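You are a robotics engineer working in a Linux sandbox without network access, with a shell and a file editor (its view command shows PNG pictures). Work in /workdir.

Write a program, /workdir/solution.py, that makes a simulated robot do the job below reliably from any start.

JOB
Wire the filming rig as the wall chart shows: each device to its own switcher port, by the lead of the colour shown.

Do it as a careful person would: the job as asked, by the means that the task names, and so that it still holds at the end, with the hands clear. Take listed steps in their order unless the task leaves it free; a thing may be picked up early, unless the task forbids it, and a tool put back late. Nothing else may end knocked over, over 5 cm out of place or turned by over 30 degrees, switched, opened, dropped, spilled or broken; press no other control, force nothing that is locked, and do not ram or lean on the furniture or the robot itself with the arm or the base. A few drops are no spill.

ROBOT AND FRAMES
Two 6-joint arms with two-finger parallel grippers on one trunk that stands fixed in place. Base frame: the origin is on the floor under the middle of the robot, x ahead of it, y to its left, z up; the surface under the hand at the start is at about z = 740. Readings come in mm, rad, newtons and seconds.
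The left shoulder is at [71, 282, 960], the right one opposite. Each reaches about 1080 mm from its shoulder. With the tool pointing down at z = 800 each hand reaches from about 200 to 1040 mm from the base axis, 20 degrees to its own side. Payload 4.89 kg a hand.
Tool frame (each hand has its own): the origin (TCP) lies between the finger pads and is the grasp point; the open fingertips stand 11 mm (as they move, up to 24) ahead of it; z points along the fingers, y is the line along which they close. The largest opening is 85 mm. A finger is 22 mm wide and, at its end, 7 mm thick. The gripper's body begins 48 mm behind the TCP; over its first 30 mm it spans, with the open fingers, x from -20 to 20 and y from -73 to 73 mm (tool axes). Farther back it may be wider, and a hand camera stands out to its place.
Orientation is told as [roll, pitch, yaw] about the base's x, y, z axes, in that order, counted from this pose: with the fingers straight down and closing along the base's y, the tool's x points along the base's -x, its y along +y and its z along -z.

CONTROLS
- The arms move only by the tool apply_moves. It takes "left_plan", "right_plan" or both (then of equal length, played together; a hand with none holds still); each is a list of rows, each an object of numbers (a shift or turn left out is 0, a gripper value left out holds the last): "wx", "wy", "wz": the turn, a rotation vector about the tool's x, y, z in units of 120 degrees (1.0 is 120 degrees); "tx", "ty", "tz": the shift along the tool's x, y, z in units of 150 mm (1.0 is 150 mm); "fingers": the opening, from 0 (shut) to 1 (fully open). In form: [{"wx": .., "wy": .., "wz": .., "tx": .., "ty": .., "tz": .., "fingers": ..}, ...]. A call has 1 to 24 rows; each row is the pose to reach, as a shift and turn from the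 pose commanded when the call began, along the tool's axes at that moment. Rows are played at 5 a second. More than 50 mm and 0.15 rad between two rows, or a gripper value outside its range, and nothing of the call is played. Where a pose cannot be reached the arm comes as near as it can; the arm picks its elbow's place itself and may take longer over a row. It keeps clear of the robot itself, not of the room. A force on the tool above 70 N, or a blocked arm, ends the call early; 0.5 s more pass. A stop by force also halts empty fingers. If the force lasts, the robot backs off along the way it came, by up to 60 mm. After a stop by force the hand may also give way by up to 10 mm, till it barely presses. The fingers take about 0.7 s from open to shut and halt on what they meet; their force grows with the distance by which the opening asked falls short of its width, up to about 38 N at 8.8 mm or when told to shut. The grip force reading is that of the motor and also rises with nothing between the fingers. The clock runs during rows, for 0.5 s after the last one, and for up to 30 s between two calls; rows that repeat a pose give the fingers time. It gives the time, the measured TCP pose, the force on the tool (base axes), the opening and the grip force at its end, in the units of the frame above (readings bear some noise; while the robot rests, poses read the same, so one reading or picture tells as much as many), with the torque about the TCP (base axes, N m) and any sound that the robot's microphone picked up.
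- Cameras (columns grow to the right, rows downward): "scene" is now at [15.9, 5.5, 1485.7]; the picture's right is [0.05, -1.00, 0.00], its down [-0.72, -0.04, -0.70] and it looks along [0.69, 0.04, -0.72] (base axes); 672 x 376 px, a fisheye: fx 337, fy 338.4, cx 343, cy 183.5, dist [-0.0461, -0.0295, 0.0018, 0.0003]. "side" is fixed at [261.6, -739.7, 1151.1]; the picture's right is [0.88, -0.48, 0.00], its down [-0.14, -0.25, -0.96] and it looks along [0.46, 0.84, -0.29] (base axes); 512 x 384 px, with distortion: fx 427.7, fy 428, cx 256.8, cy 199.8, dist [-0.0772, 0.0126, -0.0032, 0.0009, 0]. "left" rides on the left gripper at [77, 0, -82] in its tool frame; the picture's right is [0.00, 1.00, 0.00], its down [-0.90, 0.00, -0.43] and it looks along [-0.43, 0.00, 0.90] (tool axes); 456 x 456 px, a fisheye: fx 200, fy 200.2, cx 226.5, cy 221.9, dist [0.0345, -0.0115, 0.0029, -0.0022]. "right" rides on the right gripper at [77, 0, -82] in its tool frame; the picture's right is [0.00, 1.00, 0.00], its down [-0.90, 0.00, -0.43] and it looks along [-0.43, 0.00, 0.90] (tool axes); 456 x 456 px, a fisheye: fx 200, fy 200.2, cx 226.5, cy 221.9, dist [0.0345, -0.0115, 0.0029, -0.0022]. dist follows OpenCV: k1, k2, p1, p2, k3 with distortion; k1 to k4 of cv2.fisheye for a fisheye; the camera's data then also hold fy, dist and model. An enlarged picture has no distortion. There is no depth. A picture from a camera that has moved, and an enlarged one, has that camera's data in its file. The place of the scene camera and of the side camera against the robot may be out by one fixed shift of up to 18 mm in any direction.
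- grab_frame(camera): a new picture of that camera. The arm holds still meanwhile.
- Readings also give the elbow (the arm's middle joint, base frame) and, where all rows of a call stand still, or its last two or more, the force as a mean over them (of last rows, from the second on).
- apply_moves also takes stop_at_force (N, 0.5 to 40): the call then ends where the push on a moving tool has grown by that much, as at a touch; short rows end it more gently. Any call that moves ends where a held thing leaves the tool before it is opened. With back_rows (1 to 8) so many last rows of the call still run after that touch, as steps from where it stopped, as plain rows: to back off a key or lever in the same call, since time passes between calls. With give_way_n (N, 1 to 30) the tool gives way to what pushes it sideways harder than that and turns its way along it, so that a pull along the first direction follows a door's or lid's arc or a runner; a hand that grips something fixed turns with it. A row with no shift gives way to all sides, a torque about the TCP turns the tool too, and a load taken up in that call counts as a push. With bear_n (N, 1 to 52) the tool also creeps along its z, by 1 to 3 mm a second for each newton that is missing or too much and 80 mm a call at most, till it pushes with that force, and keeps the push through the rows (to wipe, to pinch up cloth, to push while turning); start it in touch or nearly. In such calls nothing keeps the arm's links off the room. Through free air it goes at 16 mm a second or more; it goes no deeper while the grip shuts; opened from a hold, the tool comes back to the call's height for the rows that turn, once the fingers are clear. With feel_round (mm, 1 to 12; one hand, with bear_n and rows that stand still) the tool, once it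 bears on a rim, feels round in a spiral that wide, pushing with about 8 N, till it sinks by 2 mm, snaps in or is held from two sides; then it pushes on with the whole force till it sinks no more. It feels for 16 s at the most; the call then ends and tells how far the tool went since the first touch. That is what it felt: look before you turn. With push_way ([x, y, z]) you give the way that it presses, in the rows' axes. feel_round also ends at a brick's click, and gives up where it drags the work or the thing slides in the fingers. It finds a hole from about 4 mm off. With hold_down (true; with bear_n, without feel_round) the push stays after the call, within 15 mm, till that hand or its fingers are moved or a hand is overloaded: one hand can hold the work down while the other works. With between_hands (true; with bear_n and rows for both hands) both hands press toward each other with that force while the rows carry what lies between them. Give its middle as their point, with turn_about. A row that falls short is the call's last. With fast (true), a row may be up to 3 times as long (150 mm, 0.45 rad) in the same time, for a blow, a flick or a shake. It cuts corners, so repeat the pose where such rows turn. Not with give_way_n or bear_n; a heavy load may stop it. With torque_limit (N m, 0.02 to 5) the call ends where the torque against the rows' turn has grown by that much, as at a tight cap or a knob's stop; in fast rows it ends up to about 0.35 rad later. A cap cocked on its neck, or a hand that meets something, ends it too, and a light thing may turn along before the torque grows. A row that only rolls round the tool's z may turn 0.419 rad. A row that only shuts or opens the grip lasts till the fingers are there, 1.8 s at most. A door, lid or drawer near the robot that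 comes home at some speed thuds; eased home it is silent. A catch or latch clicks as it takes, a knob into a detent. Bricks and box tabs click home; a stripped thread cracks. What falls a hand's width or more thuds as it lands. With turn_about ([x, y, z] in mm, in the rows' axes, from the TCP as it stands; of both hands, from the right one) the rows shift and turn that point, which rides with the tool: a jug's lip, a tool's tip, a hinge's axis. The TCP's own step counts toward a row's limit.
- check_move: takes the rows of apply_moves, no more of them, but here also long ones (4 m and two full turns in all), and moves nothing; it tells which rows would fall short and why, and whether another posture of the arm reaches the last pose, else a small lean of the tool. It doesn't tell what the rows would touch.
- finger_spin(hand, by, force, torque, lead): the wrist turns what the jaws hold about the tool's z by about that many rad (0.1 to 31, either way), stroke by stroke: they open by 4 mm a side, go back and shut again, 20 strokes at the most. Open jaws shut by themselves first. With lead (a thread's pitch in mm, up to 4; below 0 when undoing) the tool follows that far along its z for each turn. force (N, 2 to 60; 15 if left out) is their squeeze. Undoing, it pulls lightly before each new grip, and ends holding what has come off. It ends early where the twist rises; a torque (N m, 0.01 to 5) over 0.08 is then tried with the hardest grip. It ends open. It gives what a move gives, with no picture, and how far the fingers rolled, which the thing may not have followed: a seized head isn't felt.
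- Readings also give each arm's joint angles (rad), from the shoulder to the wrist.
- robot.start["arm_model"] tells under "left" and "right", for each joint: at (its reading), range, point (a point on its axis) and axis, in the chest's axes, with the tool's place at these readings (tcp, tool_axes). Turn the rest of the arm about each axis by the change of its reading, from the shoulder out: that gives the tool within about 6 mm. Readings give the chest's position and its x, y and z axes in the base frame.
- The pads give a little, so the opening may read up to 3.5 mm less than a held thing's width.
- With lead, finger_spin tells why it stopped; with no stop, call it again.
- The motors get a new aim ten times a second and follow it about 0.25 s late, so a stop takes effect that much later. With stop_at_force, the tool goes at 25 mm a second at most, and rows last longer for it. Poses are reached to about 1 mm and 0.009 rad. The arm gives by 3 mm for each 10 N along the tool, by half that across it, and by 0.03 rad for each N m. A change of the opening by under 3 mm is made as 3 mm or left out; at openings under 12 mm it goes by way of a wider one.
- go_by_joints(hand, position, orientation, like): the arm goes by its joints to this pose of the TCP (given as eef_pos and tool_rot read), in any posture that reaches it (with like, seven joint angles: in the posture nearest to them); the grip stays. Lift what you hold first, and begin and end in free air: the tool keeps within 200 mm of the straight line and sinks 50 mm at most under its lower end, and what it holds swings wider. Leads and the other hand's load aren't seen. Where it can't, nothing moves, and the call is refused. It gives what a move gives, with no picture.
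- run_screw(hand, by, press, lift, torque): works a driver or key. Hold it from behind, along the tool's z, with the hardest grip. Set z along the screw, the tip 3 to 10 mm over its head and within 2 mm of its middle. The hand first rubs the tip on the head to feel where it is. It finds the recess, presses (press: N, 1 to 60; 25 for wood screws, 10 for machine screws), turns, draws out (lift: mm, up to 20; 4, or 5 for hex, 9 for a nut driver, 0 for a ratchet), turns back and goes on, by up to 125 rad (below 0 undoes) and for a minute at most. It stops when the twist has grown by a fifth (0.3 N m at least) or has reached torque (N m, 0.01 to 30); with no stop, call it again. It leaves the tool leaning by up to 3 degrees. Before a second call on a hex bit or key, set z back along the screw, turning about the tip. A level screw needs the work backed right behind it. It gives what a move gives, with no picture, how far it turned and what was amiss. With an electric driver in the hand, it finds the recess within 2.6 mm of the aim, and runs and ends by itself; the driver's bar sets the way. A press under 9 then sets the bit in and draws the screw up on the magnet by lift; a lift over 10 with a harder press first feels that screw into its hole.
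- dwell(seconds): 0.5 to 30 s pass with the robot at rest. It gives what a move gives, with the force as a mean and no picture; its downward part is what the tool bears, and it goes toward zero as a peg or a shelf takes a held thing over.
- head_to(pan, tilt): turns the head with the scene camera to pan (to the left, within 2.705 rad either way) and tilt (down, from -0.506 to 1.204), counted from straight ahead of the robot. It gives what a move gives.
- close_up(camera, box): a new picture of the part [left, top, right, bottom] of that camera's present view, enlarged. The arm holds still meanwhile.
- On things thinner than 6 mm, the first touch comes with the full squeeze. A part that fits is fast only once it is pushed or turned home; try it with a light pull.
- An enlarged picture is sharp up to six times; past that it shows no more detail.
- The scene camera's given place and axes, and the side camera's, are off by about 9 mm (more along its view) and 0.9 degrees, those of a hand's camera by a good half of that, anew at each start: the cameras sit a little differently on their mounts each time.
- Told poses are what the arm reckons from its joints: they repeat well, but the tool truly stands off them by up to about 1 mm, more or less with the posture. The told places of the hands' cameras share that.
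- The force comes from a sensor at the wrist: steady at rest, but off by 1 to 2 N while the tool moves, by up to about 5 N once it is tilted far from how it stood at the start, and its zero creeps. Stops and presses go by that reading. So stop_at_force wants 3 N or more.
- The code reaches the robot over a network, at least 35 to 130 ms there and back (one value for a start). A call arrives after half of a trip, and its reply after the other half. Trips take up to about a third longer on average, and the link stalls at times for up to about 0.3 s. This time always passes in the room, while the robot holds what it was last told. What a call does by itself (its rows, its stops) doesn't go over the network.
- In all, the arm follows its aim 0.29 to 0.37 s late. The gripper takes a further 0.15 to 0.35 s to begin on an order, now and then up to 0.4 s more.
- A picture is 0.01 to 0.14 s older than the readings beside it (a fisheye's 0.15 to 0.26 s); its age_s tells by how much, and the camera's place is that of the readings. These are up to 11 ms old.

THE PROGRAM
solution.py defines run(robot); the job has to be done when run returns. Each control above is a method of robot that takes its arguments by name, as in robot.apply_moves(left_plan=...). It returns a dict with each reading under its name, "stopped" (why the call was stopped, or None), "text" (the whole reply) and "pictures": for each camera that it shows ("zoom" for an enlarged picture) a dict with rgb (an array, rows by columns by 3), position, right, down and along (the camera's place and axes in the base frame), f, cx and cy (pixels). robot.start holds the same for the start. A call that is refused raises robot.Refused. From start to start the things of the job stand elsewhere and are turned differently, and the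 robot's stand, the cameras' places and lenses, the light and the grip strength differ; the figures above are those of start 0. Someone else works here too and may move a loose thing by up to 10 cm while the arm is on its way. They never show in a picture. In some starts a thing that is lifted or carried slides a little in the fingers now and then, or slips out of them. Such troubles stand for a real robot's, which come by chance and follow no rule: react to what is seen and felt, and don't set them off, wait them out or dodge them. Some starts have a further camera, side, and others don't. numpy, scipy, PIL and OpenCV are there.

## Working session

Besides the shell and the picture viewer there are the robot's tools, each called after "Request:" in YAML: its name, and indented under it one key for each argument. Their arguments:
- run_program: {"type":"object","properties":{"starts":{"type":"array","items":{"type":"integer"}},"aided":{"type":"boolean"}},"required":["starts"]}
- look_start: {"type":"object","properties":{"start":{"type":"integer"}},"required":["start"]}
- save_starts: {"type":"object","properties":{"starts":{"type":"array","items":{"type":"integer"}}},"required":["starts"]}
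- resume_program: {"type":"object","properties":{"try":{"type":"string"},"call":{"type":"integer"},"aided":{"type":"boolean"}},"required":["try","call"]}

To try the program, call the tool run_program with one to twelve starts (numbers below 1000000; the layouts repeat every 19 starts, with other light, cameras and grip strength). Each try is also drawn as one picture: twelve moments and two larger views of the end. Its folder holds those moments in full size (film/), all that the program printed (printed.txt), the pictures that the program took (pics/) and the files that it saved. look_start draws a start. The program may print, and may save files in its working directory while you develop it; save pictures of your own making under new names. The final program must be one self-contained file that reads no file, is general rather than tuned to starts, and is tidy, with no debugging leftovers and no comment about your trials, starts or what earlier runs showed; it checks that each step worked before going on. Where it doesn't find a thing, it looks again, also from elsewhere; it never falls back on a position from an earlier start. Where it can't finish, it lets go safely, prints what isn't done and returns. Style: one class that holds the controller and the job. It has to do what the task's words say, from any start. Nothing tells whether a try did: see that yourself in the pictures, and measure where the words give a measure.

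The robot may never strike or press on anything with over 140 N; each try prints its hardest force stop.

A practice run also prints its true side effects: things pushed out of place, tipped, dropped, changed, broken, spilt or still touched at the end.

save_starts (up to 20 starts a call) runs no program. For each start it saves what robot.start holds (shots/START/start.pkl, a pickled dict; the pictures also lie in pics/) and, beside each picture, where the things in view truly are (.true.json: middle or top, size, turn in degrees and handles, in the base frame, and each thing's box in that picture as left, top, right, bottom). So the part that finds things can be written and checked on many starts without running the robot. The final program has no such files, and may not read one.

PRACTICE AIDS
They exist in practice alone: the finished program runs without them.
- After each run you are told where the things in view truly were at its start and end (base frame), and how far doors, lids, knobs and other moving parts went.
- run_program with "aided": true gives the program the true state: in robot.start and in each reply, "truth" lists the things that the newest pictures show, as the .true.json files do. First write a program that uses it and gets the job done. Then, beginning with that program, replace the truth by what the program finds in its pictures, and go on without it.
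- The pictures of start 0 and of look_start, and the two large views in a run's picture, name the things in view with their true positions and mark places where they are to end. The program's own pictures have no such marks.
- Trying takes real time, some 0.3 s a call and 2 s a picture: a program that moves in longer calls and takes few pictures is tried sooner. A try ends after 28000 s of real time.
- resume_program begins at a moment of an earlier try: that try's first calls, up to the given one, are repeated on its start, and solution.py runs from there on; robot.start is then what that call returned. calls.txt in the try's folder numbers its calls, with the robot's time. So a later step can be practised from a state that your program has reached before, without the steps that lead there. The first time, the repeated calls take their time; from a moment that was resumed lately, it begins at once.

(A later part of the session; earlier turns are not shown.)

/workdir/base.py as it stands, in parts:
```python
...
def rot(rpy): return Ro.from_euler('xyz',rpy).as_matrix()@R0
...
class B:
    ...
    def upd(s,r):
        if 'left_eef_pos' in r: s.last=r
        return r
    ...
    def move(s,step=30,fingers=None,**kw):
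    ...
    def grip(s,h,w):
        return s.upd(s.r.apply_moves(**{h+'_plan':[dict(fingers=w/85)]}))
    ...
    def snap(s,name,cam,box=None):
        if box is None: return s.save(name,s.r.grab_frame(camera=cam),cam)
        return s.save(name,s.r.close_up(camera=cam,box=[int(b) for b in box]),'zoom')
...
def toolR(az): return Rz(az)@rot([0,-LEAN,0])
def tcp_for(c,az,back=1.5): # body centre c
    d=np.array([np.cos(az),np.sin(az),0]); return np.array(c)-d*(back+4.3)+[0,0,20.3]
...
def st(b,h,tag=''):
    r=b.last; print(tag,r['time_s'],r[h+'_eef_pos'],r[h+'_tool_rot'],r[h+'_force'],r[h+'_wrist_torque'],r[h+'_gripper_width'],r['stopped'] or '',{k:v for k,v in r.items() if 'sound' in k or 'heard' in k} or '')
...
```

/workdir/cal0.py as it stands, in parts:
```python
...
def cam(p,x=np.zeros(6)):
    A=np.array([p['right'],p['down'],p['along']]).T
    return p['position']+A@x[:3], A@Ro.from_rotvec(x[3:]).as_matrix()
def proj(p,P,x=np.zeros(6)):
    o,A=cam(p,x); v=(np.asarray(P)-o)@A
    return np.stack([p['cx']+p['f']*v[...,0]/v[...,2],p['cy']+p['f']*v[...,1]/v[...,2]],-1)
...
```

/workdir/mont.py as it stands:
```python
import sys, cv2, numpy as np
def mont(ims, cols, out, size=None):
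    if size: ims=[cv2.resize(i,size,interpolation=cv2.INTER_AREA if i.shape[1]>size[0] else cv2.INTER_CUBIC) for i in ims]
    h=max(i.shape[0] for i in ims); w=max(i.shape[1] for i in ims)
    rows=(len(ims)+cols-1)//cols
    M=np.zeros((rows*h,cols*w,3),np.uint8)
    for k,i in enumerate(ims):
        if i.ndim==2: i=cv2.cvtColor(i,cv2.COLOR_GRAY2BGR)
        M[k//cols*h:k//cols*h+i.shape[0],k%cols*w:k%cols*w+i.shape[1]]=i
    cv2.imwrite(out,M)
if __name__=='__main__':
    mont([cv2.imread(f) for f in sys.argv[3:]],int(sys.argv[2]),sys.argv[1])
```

```bash
cd /workdir; cat runs/006_start0/printed.txt
```

```text
settle err [ 0.5 -0.1 -0.2] [ 0.001  0.002 -0.005]
[-0.48218605  0.14256735  0.2       ]
grip 20.0 37.5 [0.0, 0.1, 0.4] [747.9, 266.0, 766.6]
 13.2 [728.1, 265.4, 806.0] [0.004, -0.211, 1.81] [0.4, 0.7, -0.6] [-0.07, 0.08, 0.05] 20.0  
 17.1 [739.5, 258.5, 802.9] [-0.004, -0.208, 0.003] [-0.5, 0.3, 0.0] [-0.06, -0.1, -0.01] 20.0  
settle err [-0.4 -0.7  0.1] [-0.004 -0.002  0.006]
yellow (0, 0, 0, 0, 0) [-3.1 -0.7 -0.4] [ 2.8 -0.7 -0.3] [1.1, -0.2, -0.4] True None
yellow (1, 0, 0, 0, 0) [-2.5  1.4 -0.3] [ 0.7  1.5 -0.3] [-1.7, -0.1, -0.2] True None
yellow (2, 0, 0, 0, 0) [-3.5  1.8 -0.3] [ 0.7  2.  -0.4] [-0.5, -0.2, -0.4] True None
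yellow (3, 0, 0, 0, 0) [-3.7  3.1  0.3] [0.6 3.2 0.3] [-1.2, 0.1, -0.2] True None
yellow (-1, 0, 0, 0, 0) [-2.4 -1.  -0. ] [ 2.4 -0.8 -0.2] [1.1, 0.7, 0.0] True None
yellow (-2, 0, 0, 0, 0) [-2.9 -1.4  0.5] [ 1.9 -0.7  0.3] [0.2, 1.0, -0.3] True None
yellow (-3, 0, 0, 0, 0) [-3.4 -2.8  0.8] [ 0.2 -3.   0.5] [-1.0, 0.5, -0.3] True None
yellow (0, 1, 0, 0, 0) [-3.5  0.   1.2] [2.6 0.2 0.4] [0.8, -0.1, -0.4] True None
yellow (0, 2, 0, 0, 0) [-2.9  0.2  2. ] [1.9 0.  1.6] [0.4, 0.6, -0.8] True None
yellow (0, 3, 0, 0, 0) [-3.8 -0.7  3.9] [ 3.  -0.6  2.5] [0.9, -0.3, -0.5] True None
yellow (0, -1, 0, 0, 0) [-3.4  0.4 -1.6] [ 1.   0.3 -0.8] [-1.6, 0.5, -0.3] True None
yellow (0, -2, 0, 0, 0) [-2.7  0.5 -1.1] [ 0.8  0.4 -1.2] [-1.6, 0.3, 0.2] True None
yellow (0, -3, 0, 0, 0) [-2.8 -0.1 -2.4] [ 0.8 -0.1 -2.7] [-1.2, 0.5, -0.3] True None
yellow (0, 0, 5, 0, 0) [-3.6 -0.6 -0.2] [ 1.  -0.3 -0.6] [-1.2, 0.1, 0.3] True None
yellow (0, 0, 10, 0, 0) [-2.8 -0.6 -0.4] [ 0.8 -0.4 -0.3] [-0.9, 0.5, 0.3] True None
yellow (0, 0, 20, 0, 0) [-2.6  0.1 -0. ] [ 0.9  0.1 -0.1] [-0.4, 0.9, -0.2] True None
yellow (0, 0, 0, 5, 0) [-3.  -0.1 -0.2] [ 1.6  0.2 -0.5] [-0.6, -0.1, -0.1] True None
yellow (0, 0, 0, 10, 0) [-3.2 -0.   0.1] [2.1 0.4 0.5] [-0.8, -0.4, 1.8] True None
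yellow (0, 0, 0, -5, 0) [-3.2 -0.2 -0.8] [ 0.8 -0.2 -1.1] [-1.1, 0.2, 0.5] True None
yellow (0, 0, 0, -10, 0) [-2.3 -0.4  0.3] [ 0.3 -0.1 -0.5] [-0.7, 0.5, 0.6] True None
yellow (0, 0, 0, 0, 5) [-2.5  0.3  0.1] [ 0.7  0.5 -0.3] [-0.5, 0.4, -0.3] True None
yellow (0, 0, 0, 0, 10) [-3.5  0.6 -0.2] [-0.1 -0.2 -0.2] [-1.0, 0.8, 0.4] True None
yellow (0, 0, 0, 0, 0) [-2.7  0.1 -0.2] [1.5 0.1 0.4] [-0.1, 0.4, 0.3] True None
 123.6 [780.3, 257.6, 794.5] [0.0, -0.194, 0.001] [-19.2, 0.4, 6.0] [0.0, 0.14, -0.02] 20.0  
417.91320157051086
```

```bash
cd /workdir/runs/006_start0; python3 -c "
import sys; sys.path.insert(0,'/workdir')
from mont import *
mont([cv2.imread(f+'.png') for f in ['g0','g2','g3']],3,'/workdir/v/a.png',(456,456))"; ls film; tail -3 calls.txt
```

```text
00_0s.png
01_12s.png
02_23s.png
03_33s.png
04_44s.png
05_55s.png
06_66s.png
07_77s.png
08_88s.png
09_100s.png
10_113s.png
11_124s.png
105 120.2 s apply_moves
106 121.3 s apply_moves
107 123.6 s apply_moves
```

View /workdir/v/a.png

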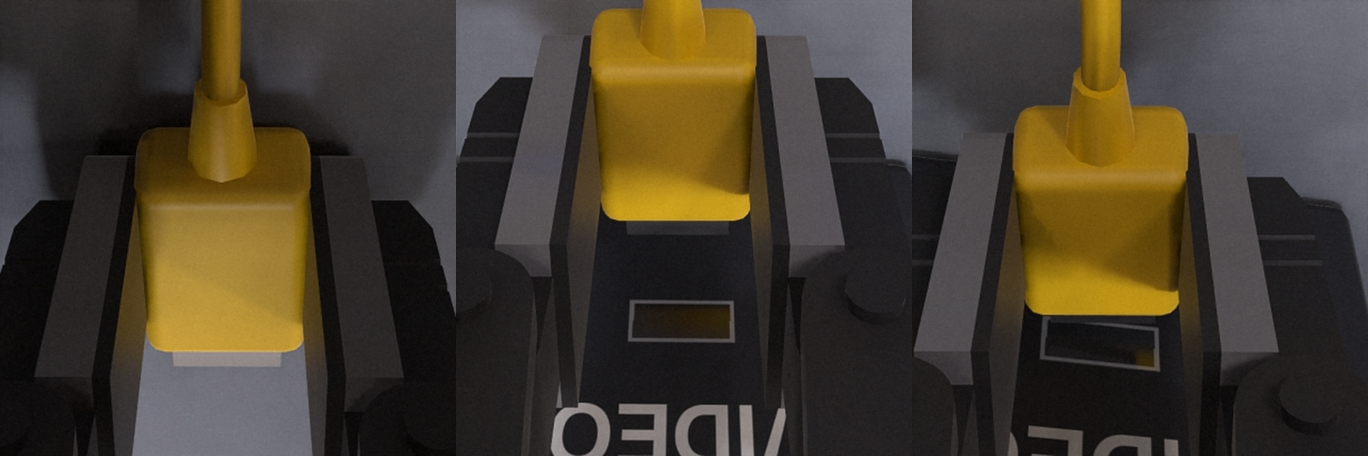

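View /workdir/runs/006_start0/film.png

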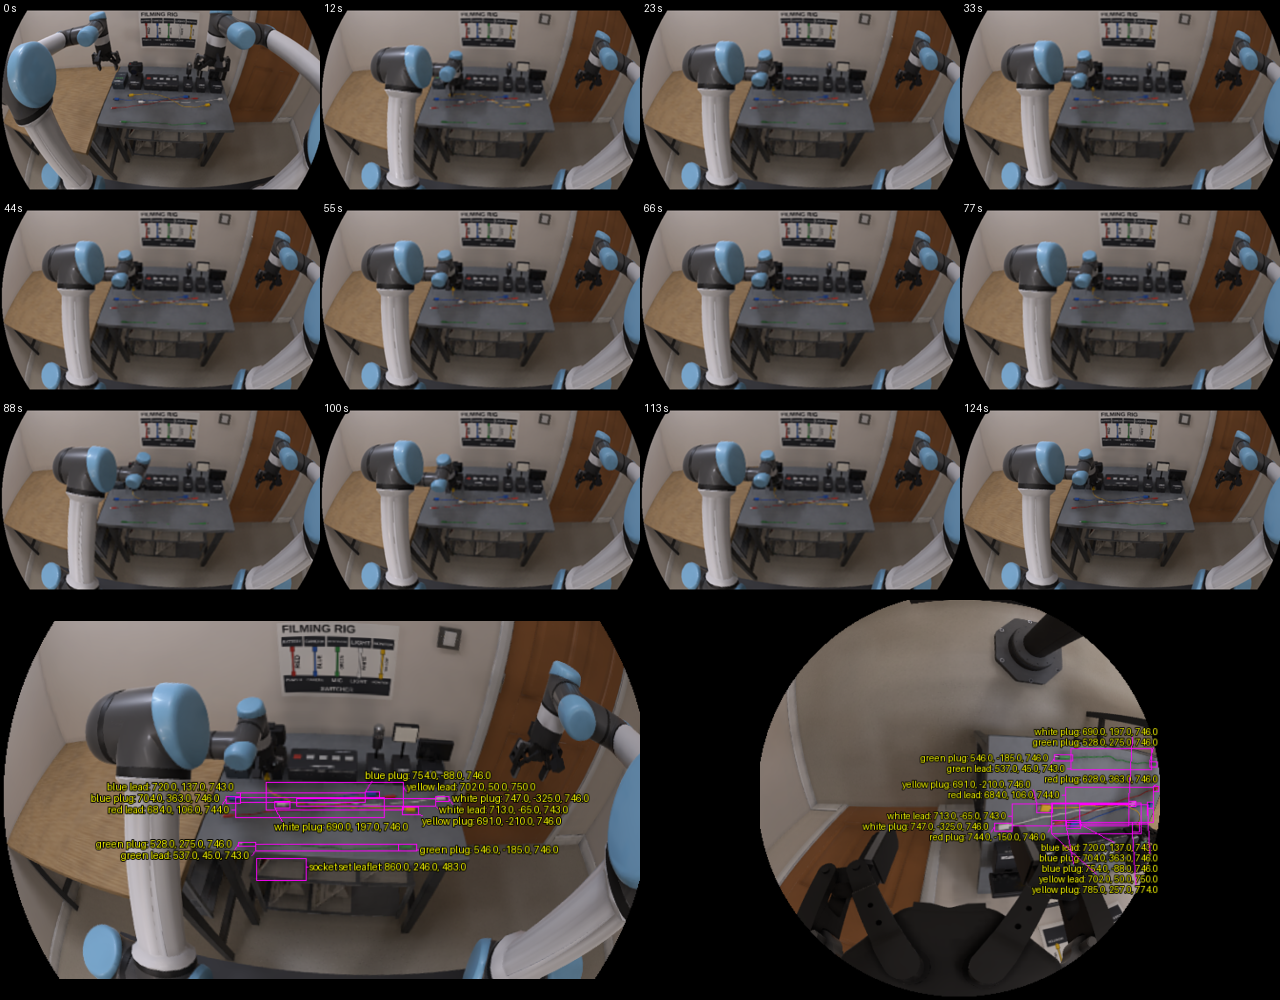

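```bash
cd /workdir; cat > solution.py <<'E'
import sys; sys.path.insert(0,'/workdir')
from base import *
def plugs(tr,col): return sorted([t for t in tr if t['name']==col+' plug'],key=lambda t:-t['centre'][1])
def run(robot):
    t=time.time()
    b=B(robot); h='left'
    tr=robot.start['truth']
    b.move(right=([480,-470,1050],rot([0,0,0])),left=([480,470,1050],rot([0,0,0])),step=48)
    b.upd(robot.head_to(pan=0,tilt=0.8))
    box=[180,80,500,260]
    b.snap('s0','scene',box)
    for i,col in enumerate(('red','blue')):
        pl=plugs(tr,col)[0]
        c=np.array(pl['centre'],float); az=np.radians(pl['yaw']+90); p=tcp_for(c,az); R=toolR(az)
        b.move(left=(p+[0,0,25],R),fingers=WID[col]+8,step=48); b.move(left=(p,R),step=10); r=b.grip(h,0); print(col,r['left_gripper_width'])
        b.move(left=(p+[0,0,15],R),step=15)
        b.move(left=(p+[0,300,15],R),step=25); st(b,h)
        b.move(left=(p+[0,300,3],R),step=15); r=b.move(left=(p+[0,300,-20],R),step=3,stop_at_force=4); st(b,h)
        b.grip(h,WID[col]+10)
        b.move(left=([520,600,950],R),step=48)
        tr=b.snap(f's{i+1}','scene',[130,80,500,260])['truth']
    print(time.time()-t)
E
```

```text
(no output)
```

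Request:
run_program:
  starts: [0,2,7,9]
  aided: true

```text
start 0: the program ran to its end; ended at 35 s after 23 calls; force stops 0; side effects: none; picture: runs/007_start0/film.png
truly, at the start (base frame, mm): red lead middle [691.0, 108.0, 745.0]; red plug middle [628.0, 363.0, 746.0], turned 11.0 degrees; red plug middle [743.0, -149.0, 746.0], turned -176.0 degrees; blue lead middle [720.0, 137.0, 743.0]; blue plug middle [704.0, 363.0, 746.0], turned 0.0 degrees; blue plug middle [754.0, -88.0, 746.0], turned -176.0 degrees; green lead middle [537.0, 45.0, 743.0]; green plug middle [528.0, 275.0, 746.0], turned 2.0 degrees; green plug middle [546.0, -185.0, 746.0], turned -178.0 degrees; white lead middle [713.0, -65.0, 743.0]; white plug middle [690.0, 197.0, 746.0], turned 5.0 degrees; white plug middle [747.0, -325.0, 746.0], turned -172.0 degrees; yellow lead middle [723.0, 22.0, 744.0]; yellow plug middle [747.0, 271.0, 746.0], turned 14.0 degrees; yellow plug middle [689.0, -225.0, 746.0], turned -165.0 degrees
truly, at the end (base frame, mm): red lead middle [660.0, 403.0, 743.0]; red plug middle [629.0, 663.0, 746.0], turned 10.0 degrees; red plug middle [711.0, 150.0, 750.0], turned -151.0 degrees; blue lead middle [716.0, 436.0, 743.0]; blue plug middle [696.0, 663.0, 746.0], turned 3.0 degrees; blue plug middle [736.0, 210.0, 746.0], turned -176.0 degrees; green lead middle [537.0, 45.0, 743.0]; green plug middle [528.0, 275.0, 746.0], turned 2.0 degrees; green plug middle [546.0, -185.0, 746.0], turned -178.0 degrees; white lead middle [715.0, -62.0, 743.0]; white plug middle [704.0, 200.0, 746.0], turned -6.0 degrees; white plug middle [746.0, -322.0, 746.0], turned -172.0 degrees; yellow lead middle [703.0, 39.0, 744.0];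 yellow plug middle [745.0, 298.0, 747.0], turned -20.0 degrees; yellow plug middle [689.0, -222.0, 746.0], turned -178.0 degrees
red 11.6
 14.3 [629.5, 658.1, 782.0] [-0.002, -0.217, 1.757] [0.4, -0.1, -0.4] [-0.02, 0.03, 0.06] 11.6  
stopped stopped in row 3 (left hand): the force on the tool changed by as much as was asked; the commanded pose now lies on the row's line, as far along as the tool got
 16.4 [629.5, 657.2, 766.4] [0.0, -0.208, 1.766] [0.5, 0.3, 0.4] [-0.03, 0.05, 0.05] 11.6 stopped in row 3 (left hand): the force on the tool changed by as much as was asked; the commanded pose now lies on the row's line, as far along as the tool got 
blue 20.0
 28.9 [702.7, 657.4, 782.0] [-0.003, -0.211, 1.569] [0.3, -0.2, -0.6] [0.01, 0.04, 0.06] 20.0  
stopped stopped in row 4 (left hand): the force on the tool changed by as much as was asked; the commanded pose now lies on the row's line, as far along as the tool got
 31.1 [704.9, 657.2, 766.2] [0.005, -0.211, 1.576] [0.5, 0.5, -0.1] [-0.06, 0.06, 0.05] 20.0 stopped in row 4 (left hand): the force on the tool changed by as much as was asked; the commanded pose now lies on the row's line, as far along as the tool got 
105.6160078048706

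start 2: the program ran to its end; ended at 39 s after 23 calls; force stops 0; side effects: none; picture: runs/007_start2/film.png
truly, at the start (base frame, mm): red lead middle [672.0, 115.0, 744.0]; red plug middle [637.0, 375.0, 746.0], turned 6.0 degrees; red plug middle [697.0, -146.0, 746.0], turned 178.0 degrees; blue lead middle [774.0, 99.0, 743.0]; blue plug middle [808.0, 324.0, 746.0], turned -8.0 degrees; blue plug middle [740.0, -126.0, 746.0], turned 171.0 degrees; green lead middle [656.0, 135.0, 743.0]; green plug middle [717.0, 355.0, 746.0], turned -10.0 degrees; green plug middle [596.0, -85.0, 746.0], turned 166.0 degrees; white lead middle [750.0, -18.0, 743.0]; white plug middle [723.0, 243.0, 746.0], turned 6.0 degrees; white plug middle [774.0, -280.0, 746.0], turned -175.0 degrees; yellow lead middle [674.0, -31.0, 744.0]; yellow plug middle [615.0, 213.0, 746.0], turned 36.0 degrees; yellow plug middle [696.0, -289.0, 746.0], turned -173.0 degrees
truly, at the end (base frame, mm): red lead middle [651.0, 412.0, 743.0]; red plug middle [635.0, 675.0, 746.0], turned 6.0 degrees; red plug middle [677.0, 152.0, 747.0], turned -167.0 degrees; blue lead middle [769.0, 400.0, 744.0]; blue plug middle [792.0, 626.0, 746.0], turned -4.0 degrees; blue plug middle [714.0, 181.0, 747.0], turned 155.0 degrees; green lead middle [657.0, 135.0, 743.0]; green plug middle [718.0, 355.0, 746.0], turned -10.0 degrees; green plug middle [597.0, -85.0, 746.0], turned 166.0 degrees; white lead middle [751.0, -18.0, 743.0]; white plug middle [723.0, 243.0, 746.0], turned 9.0 degrees; white plug middle [774.0, -280.0, 746.0], turned -175.0 degrees; yellow lead middle [683.0, 5.0, 743.0]; yellow plug middle [640.0, 259.0, 747.0], turned 29.0 degrees; yellow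 plug middle [693.0, -257.0, 746.0], turned -179.0 degrees
red 11.6
 14.5 [637.6, 669.1, 780.1] [0.0, -0.208, 1.672] [-0.5, -0.1, -0.2] [0.0, -0.07, -0.03] 11.6  
stopped stopped in row 3 (left hand): the force on the tool changed by as much as was asked; the commanded pose now lies on the row's line, as far along as the tool got
 16.8 [637.7, 669.2, 766.5] [0.0, -0.209, 1.681] [-0.2, 0.5, 0.9] [-0.06, -0.03, 0.0] 11.6 stopped in row 3 (left hand): the force on the tool changed by as much as was asked; the commanded pose now lies on the row's line, as far along as the tool got 
blue 20.0
 31.9 [807.6, 619.0, 781.7] [0.001, -0.211, 1.433] [0.1, -0.1, -0.2] [0.01, 0.01, 0.01] 20.0  
stopped stopped in row 4 (left hand): the force on the tool changed by as much as was asked; the commanded pose now lies on the row's line, as far along as the tool got
 34.4 [808.0, 617.6, 766.3] [0.001, -0.213, 1.424] [-0.1, 0.5, 1.4] [-0.04, -0.02, 0.0] 20.0 stopped in row 4 (left hand): the force on the tool changed by as much as was asked; the commanded pose now lies on the row's line, as far along as the tool got 
106.62924861907959

start 7: the program ran to its end; ended at 36 s after 23 calls; force stops 0; side effects: none; picture: runs/007_start7/film.png
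truly, at the start (base frame, mm): red lead middle [615.0, 19.0, 743.0]; red plug middle [634.0, 279.0, 746.0], turned -9.0 degrees; red plug middle [584.0, -240.0, 746.0], turned 174.0 degrees; blue lead middle [665.0, 223.0, 743.0]; blue plug middle [637.0, 446.0, 746.0], turned 9.0 degrees; blue plug middle [670.0, -3.0, 746.0], turned -176.0 degrees; green lead middle [453.0, 7.0, 744.0]; green plug middle [436.0, 236.0, 746.0], turned 6.0 degrees; green plug middle [482.0, -220.0, 746.0], turned -173.0 degrees; white lead middle [621.0, 121.0, 744.0]; white plug middle [680.0, 376.0, 746.0], turned -9.0 degrees; white plug middle [570.0, -135.0, 746.0], turned 169.0 degrees; yellow lead middle [465.0, 20.0, 743.0]; yellow plug middle [489.0, 280.0, 746.0], turned -6.0 degrees; yellow plug middle [446.0, -240.0, 746.0], turned -176.0 degrees
truly, at the end (base frame, mm): red lead middle [618.0, 348.0, 743.0]; red plug middle [621.0, 611.0, 746.0], turned -1.0 degrees; red plug middle [609.0, 85.0, 746.0], turned 176.0 degrees; blue lead middle [654.0, 518.0, 743.0]; blue plug middle [637.0, 745.0, 746.0], turned 8.0 degrees; blue plug middle [663.0, 291.0, 746.0], turned -178.0 degrees; green lead middle [453.0, 7.0, 744.0]; green plug middle [436.0, 236.0, 746.0], turned 6.0 degrees; green plug middle [482.0, -220.0, 746.0], turned -173.0 degrees; white lead middle [610.0, 125.0, 744.0]; white plug middle [674.0, 378.0, 747.0], turned -25.0 degrees; white plug middle [570.0, -135.0, 746.0], turned 169.0 degrees; yellow lead middle [465.0, 20.0, 743.0]; yellow plug middle [489.0, 280.0, 746.0], turned -6.0 degrees; yellow plug middle [446.0, -240.0, 746.0], turned -176.0 degrees
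red 12.0
 13.6 [632.5, 573.4, 780.0] [0.0, -0.209, 1.412] [0.1, -1.4, 0.3] [0.17, 0.02, 0.0] 12.0  
stopped stopped in row 4 (left hand): the force on the tool changed by as much as was asked; the commanded pose now lies on the row's line, as far along as the tool got
 15.9 [633.3, 573.5, 766.4] [0.0, -0.211, 1.412] [0.2, -1.0, 1.5] [0.14, 0.01, 0.01] 12.0 stopped in row 4 (left hand): the force on the tool changed by as much as was asked; the commanded pose now lies on the row's line, as far along as the tool got 
blue 20.0
 30.1 [639.0, 740.0, 779.9] [-0.002, -0.206, 1.725] [0.3, -1.5, 0.2] [0.16, 0.03, -0.01] 20.0  
stopped stopped in row 3 (left hand): the force on the tool changed by as much as was asked; the commanded pose now lies on the row's line, as far along as the tool got
 32.1 [638.3, 739.9, 768.7] [0.0, -0.208, 1.725] [-0.1, -1.2, 1.2] [0.13, 0.0, 0.0] 20.0 stopped in row 3 (left hand): the force on the tool changed by as much as was asked; the commanded pose now lies on the row's line, as far along as the tool got 
99.33746361732483

start 9: the program ran to its end; ended at 35 s after 23 calls; force stops 0; side effects: none; picture: runs/007_start9/film.png
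truly, at the start (base frame, mm): red lead middle [699.0, 12.0, 748.0]; red plug middle [630.0, 259.0, 746.0], turned 21.0 degrees; red plug middle [716.0, -247.0, 746.0], turned -174.0 degrees; blue lead middle [709.0, 203.0, 743.0]; blue plug middle [698.0, 430.0, 746.0], turned 3.0 degrees; blue plug middle [720.0, -24.0, 746.0], turned -177.0 degrees; green lead middle [580.0, 161.0, 743.0]; green plug middle [598.0, 391.0, 746.0], turned -5.0 degrees; green plug middle [561.0, -68.0, 746.0], turned 175.0 degrees; white lead middle [611.0, -7.0, 743.0]; white plug middle [611.0, 256.0, 746.0], turned 2.0 degrees; white plug middle [609.0, -269.0, 746.0], turned 180.0 degrees; yellow lead middle [667.0, 100.0, 743.0]; yellow plug middle [655.0, 362.0, 746.0], turned 5.0 degrees; yellow plug middle [674.0, -162.0, 746.0], turned -178.0 degrees
truly, at the end (base frame, mm): red lead middle [674.0, 303.0, 743.0]; red plug middle [630.0, 560.0, 746.0], turned 20.0 degrees; red plug middle [697.0, 41.0, 746.0], turned -176.0 degrees; blue lead middle [706.0, 502.0, 743.0]; blue plug middle [691.0, 728.0, 746.0], turned 5.0 degrees; blue plug middle [710.0, 275.0, 746.0], turned 179.0 degrees; green lead middle [579.0, 161.0, 743.0]; green plug middle [598.0, 391.0, 746.0], turned -6.0 degrees; green plug middle [561.0, -68.0, 746.0], turned 175.0 degrees; white lead middle [610.0, -6.0, 743.0]; white plug middle [604.0, 256.0, 746.0], turned 2.0 degrees; white plug middle [609.0, -269.0, 746.0], turned 180.0 degrees; yellow lead middle [667.0, 100.0, 743.0]; yellow plug middle [655.0, 362.0, 746.0], turned 5.0 degrees; yellow plug middle [674.0, -162.0, 746.0], turned -178.0 degrees
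red 12.0
 14.7 [631.9, 553.7, 780.8] [-0.002, -0.206, 1.937] [0.3, -0.2, -0.5] [0.05, 0.03, 0.01] 12.0  
stopped stopped in row 3 (left hand): the force on the tool changed by as much as was asked; the commanded pose now lies on the row's line, as far along as the tool got
 16.7 [632.5, 553.6, 768.4] [0.005, -0.209, 1.936] [0.0, 0.3, 0.7] [0.01, -0.02, 0.01] 12.0 stopped in row 3 (left hand): the force on the tool changed by as much as was asked; the commanded pose now lies on the row's line, as far along as the tool got 
blue 20.0
 29.0 [697.7, 725.2, 781.9] [-0.005, -0.215, 1.623] [0.1, -0.3, -0.3] [0.06, -0.02, 0.01] 20.0  
stopped stopped in row 4 (left hand): the force on the tool changed by as much as was asked; the commanded pose now lies on the row's line, as far along as the tool got
 31.2 [698.6, 723.9, 766.6] [0.003, -0.207, 1.621] [0.2, 0.4, 0.1] [0.0, -0.03, 0.0] 20.0 stopped in row 4 (left hand): the force on the tool changed by as much as was asked; the commanded pose now lies on the row's line, as far along as the tool got 
86.515949010849
```

```bash
cd /workdir; ls runs; python3 -c "
from mont import *
import glob
mont([cv2.imread(f)[150:520] for d in sorted(glob.glob('runs/*'))[-4:] for f in sorted(glob.glob(d+'/s?.png'))],3,'/workdir/v/a.png')"
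```

```text
002_start0
003_start0
004_start0
005_start0
006_start0
007_start0
007_start2
007_start7
007_start9
```

View /workdir/v/a.png

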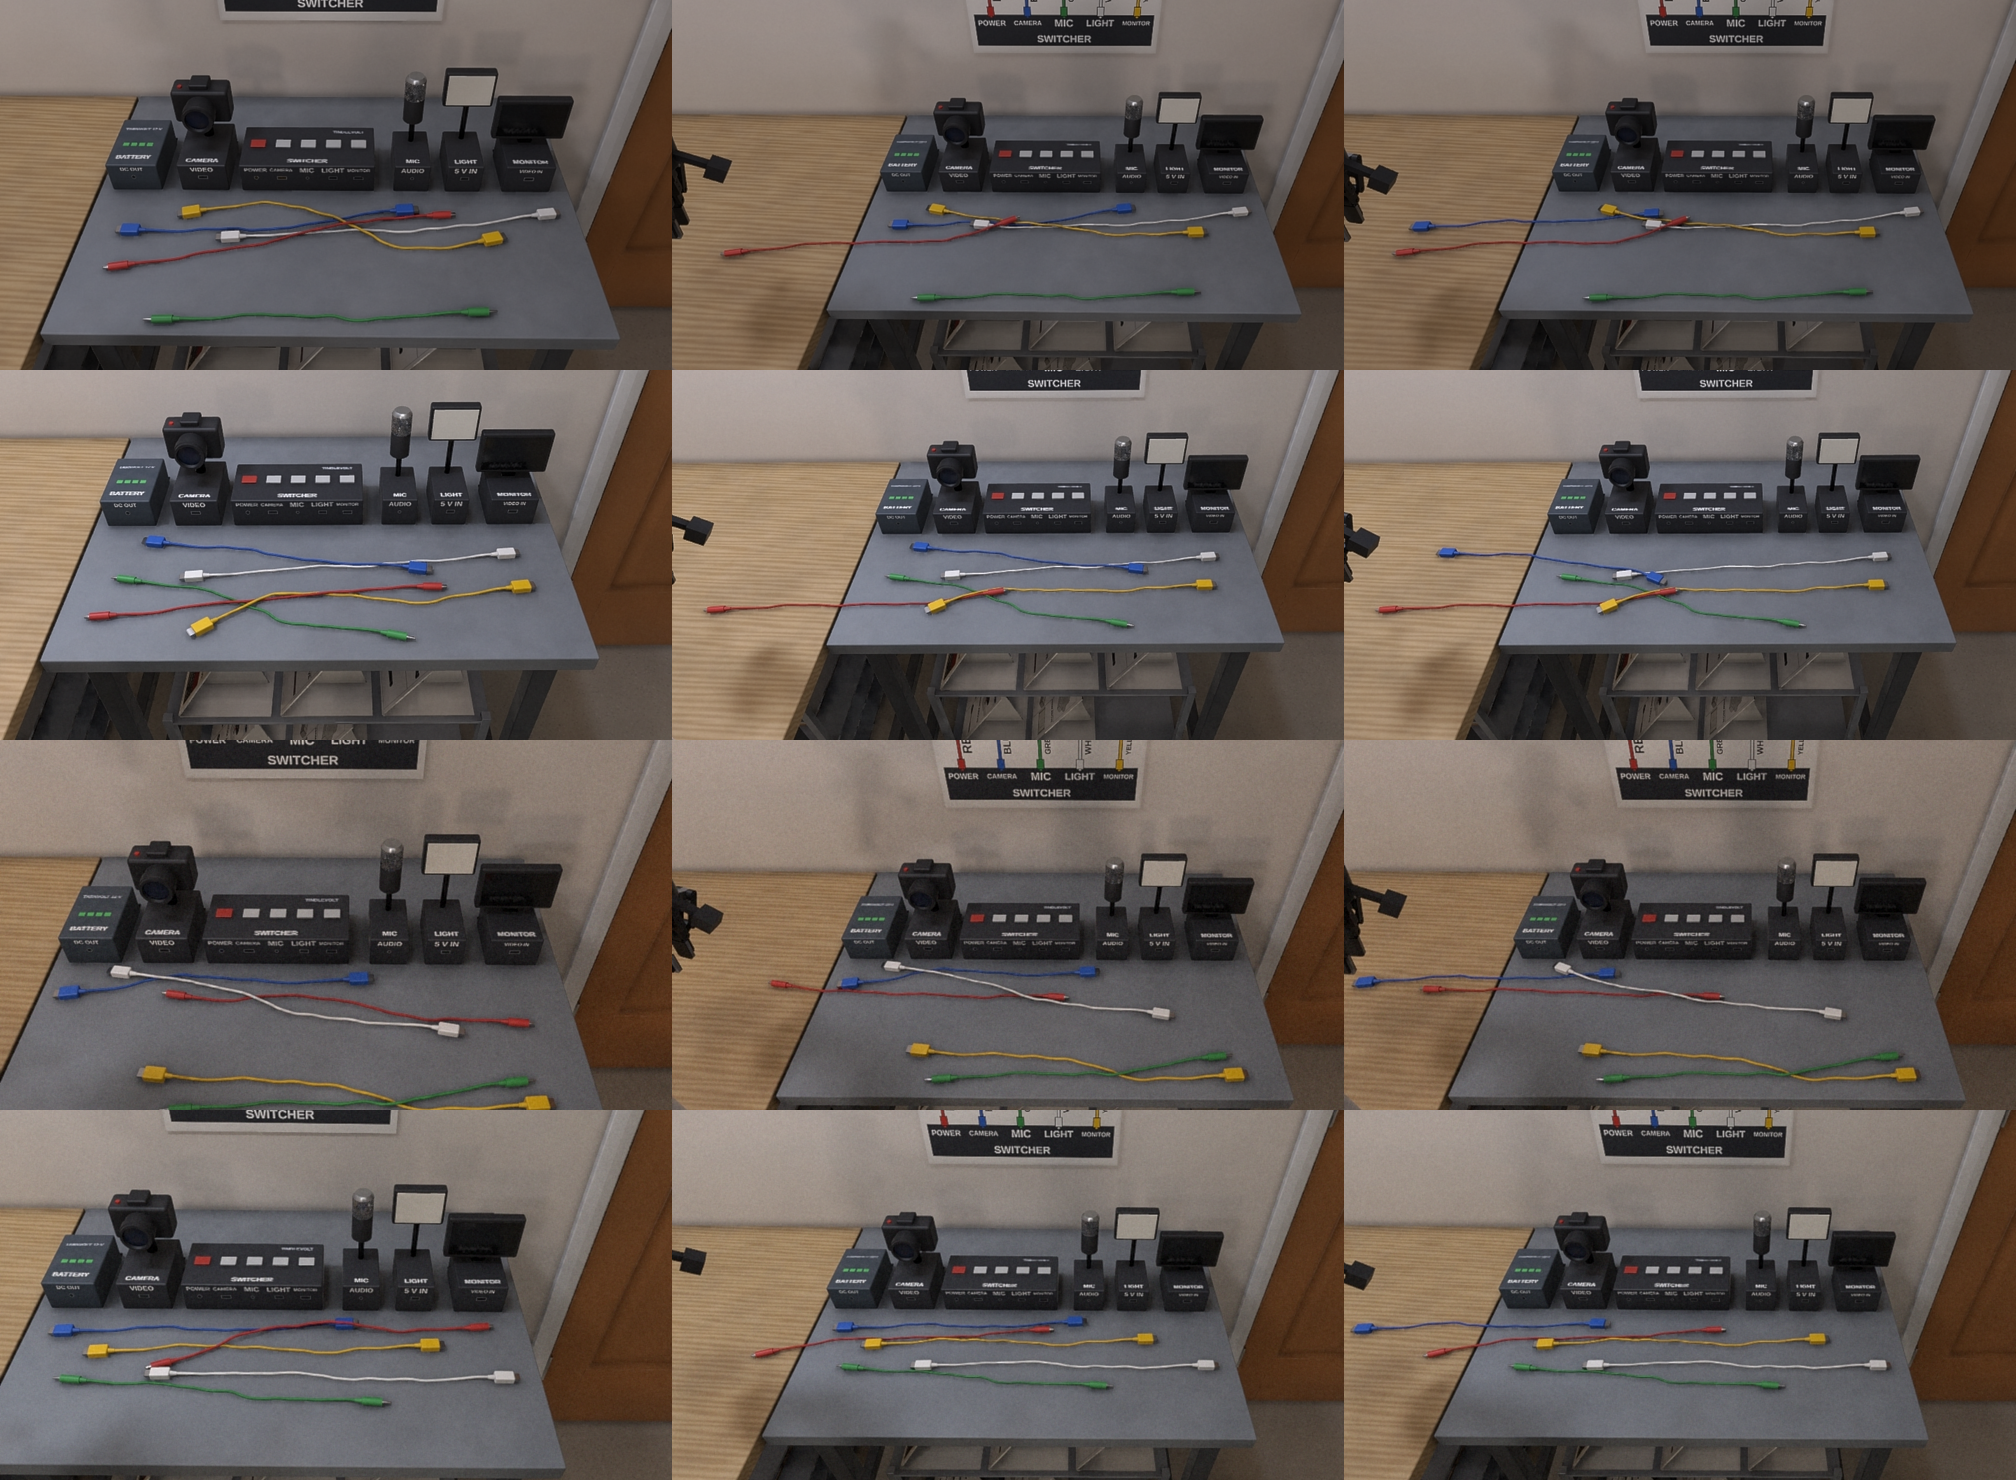

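```bash
cd /workdir; cat > t.py <<'E'
from cal0 import *
import json
def fish(c,P):
    v=P-c['position']; x,y,z=v@c['right'],v@c['down'],v@c['along']
    r=np.hypot(x,y); t=np.arctan2(r,z); k=c['dist']; td=t*(1+k[0]*t*t+k[1]*t**4+k[2]*t**6+k[3]*t**8)
    return np.stack([c['cx']+c['f']*td*x/r,c['cy']+c['fy']*td*y/r],-1)
d=pickle.load(open('shots/0/start.pkl','rb'))
xs=np.arange(1150,150,-2.); ys=np.arange(1300,-600,-2.)
G=np.stack(np.broadcast_arrays(xs[:,None],ys[None,:],740.),-1)
ims=[]
for n in('scene','left'):
    c=d['pictures'][n]; uv=fish(c,G).astype(np.float32); im=cv2.remap(c['rgb'],uv[...,0],uv[...,1],cv2.INTER_LINEAR)[:,:,::-1].copy()
    for x in range(200,1150,100): cv2.line(im,(0,(1150-x)//2),(950,(1150-x)//2),(0,255,0),1); cv2.putText(im,str(x),(0,(1150-x)//2),0,.4,(255,255,255))
    for y in range(-500,1300,100): cv2.line(im,((1300-y)//2,0),((1300-y)//2,500),(0,255,0),1); cv2.putText(im,str(y),((1300-y)//2,495),0,.4,(255,255,255))
    ims.append(im)
mont(ims,1,'v/a.png')
# lens, buttons from calibrated pictures
x=np.array([-.24,-1.18,-2.05,-.0009,-.0043,-.002])
def tri(obs):
    return least_squares(lambda P:np.concatenate([proj(p,P,x)-u for p,u in obs]),[830,160,800.]).x
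ps=[pickle.load(open(f'runs/004_start0/c_left{i}.pkl','rb')) for i in range(10)]
obs=[]
for p in ps:
    r=p['rgb'].astype(float); m=(r[...,0]>1.8*r[...,1])&(r[...,0]>90)
    if m.sum()>500 and not (m[-1].any() or m[:,-1].any()): j,i=np.nonzero(m); obs.append((p,np.array([i.mean(),j.mean()])))
print(len(obs),tri(obs))
E
python3 t.py
```

```text
8 [862.67882192 165.7313298  800.67260567]
```

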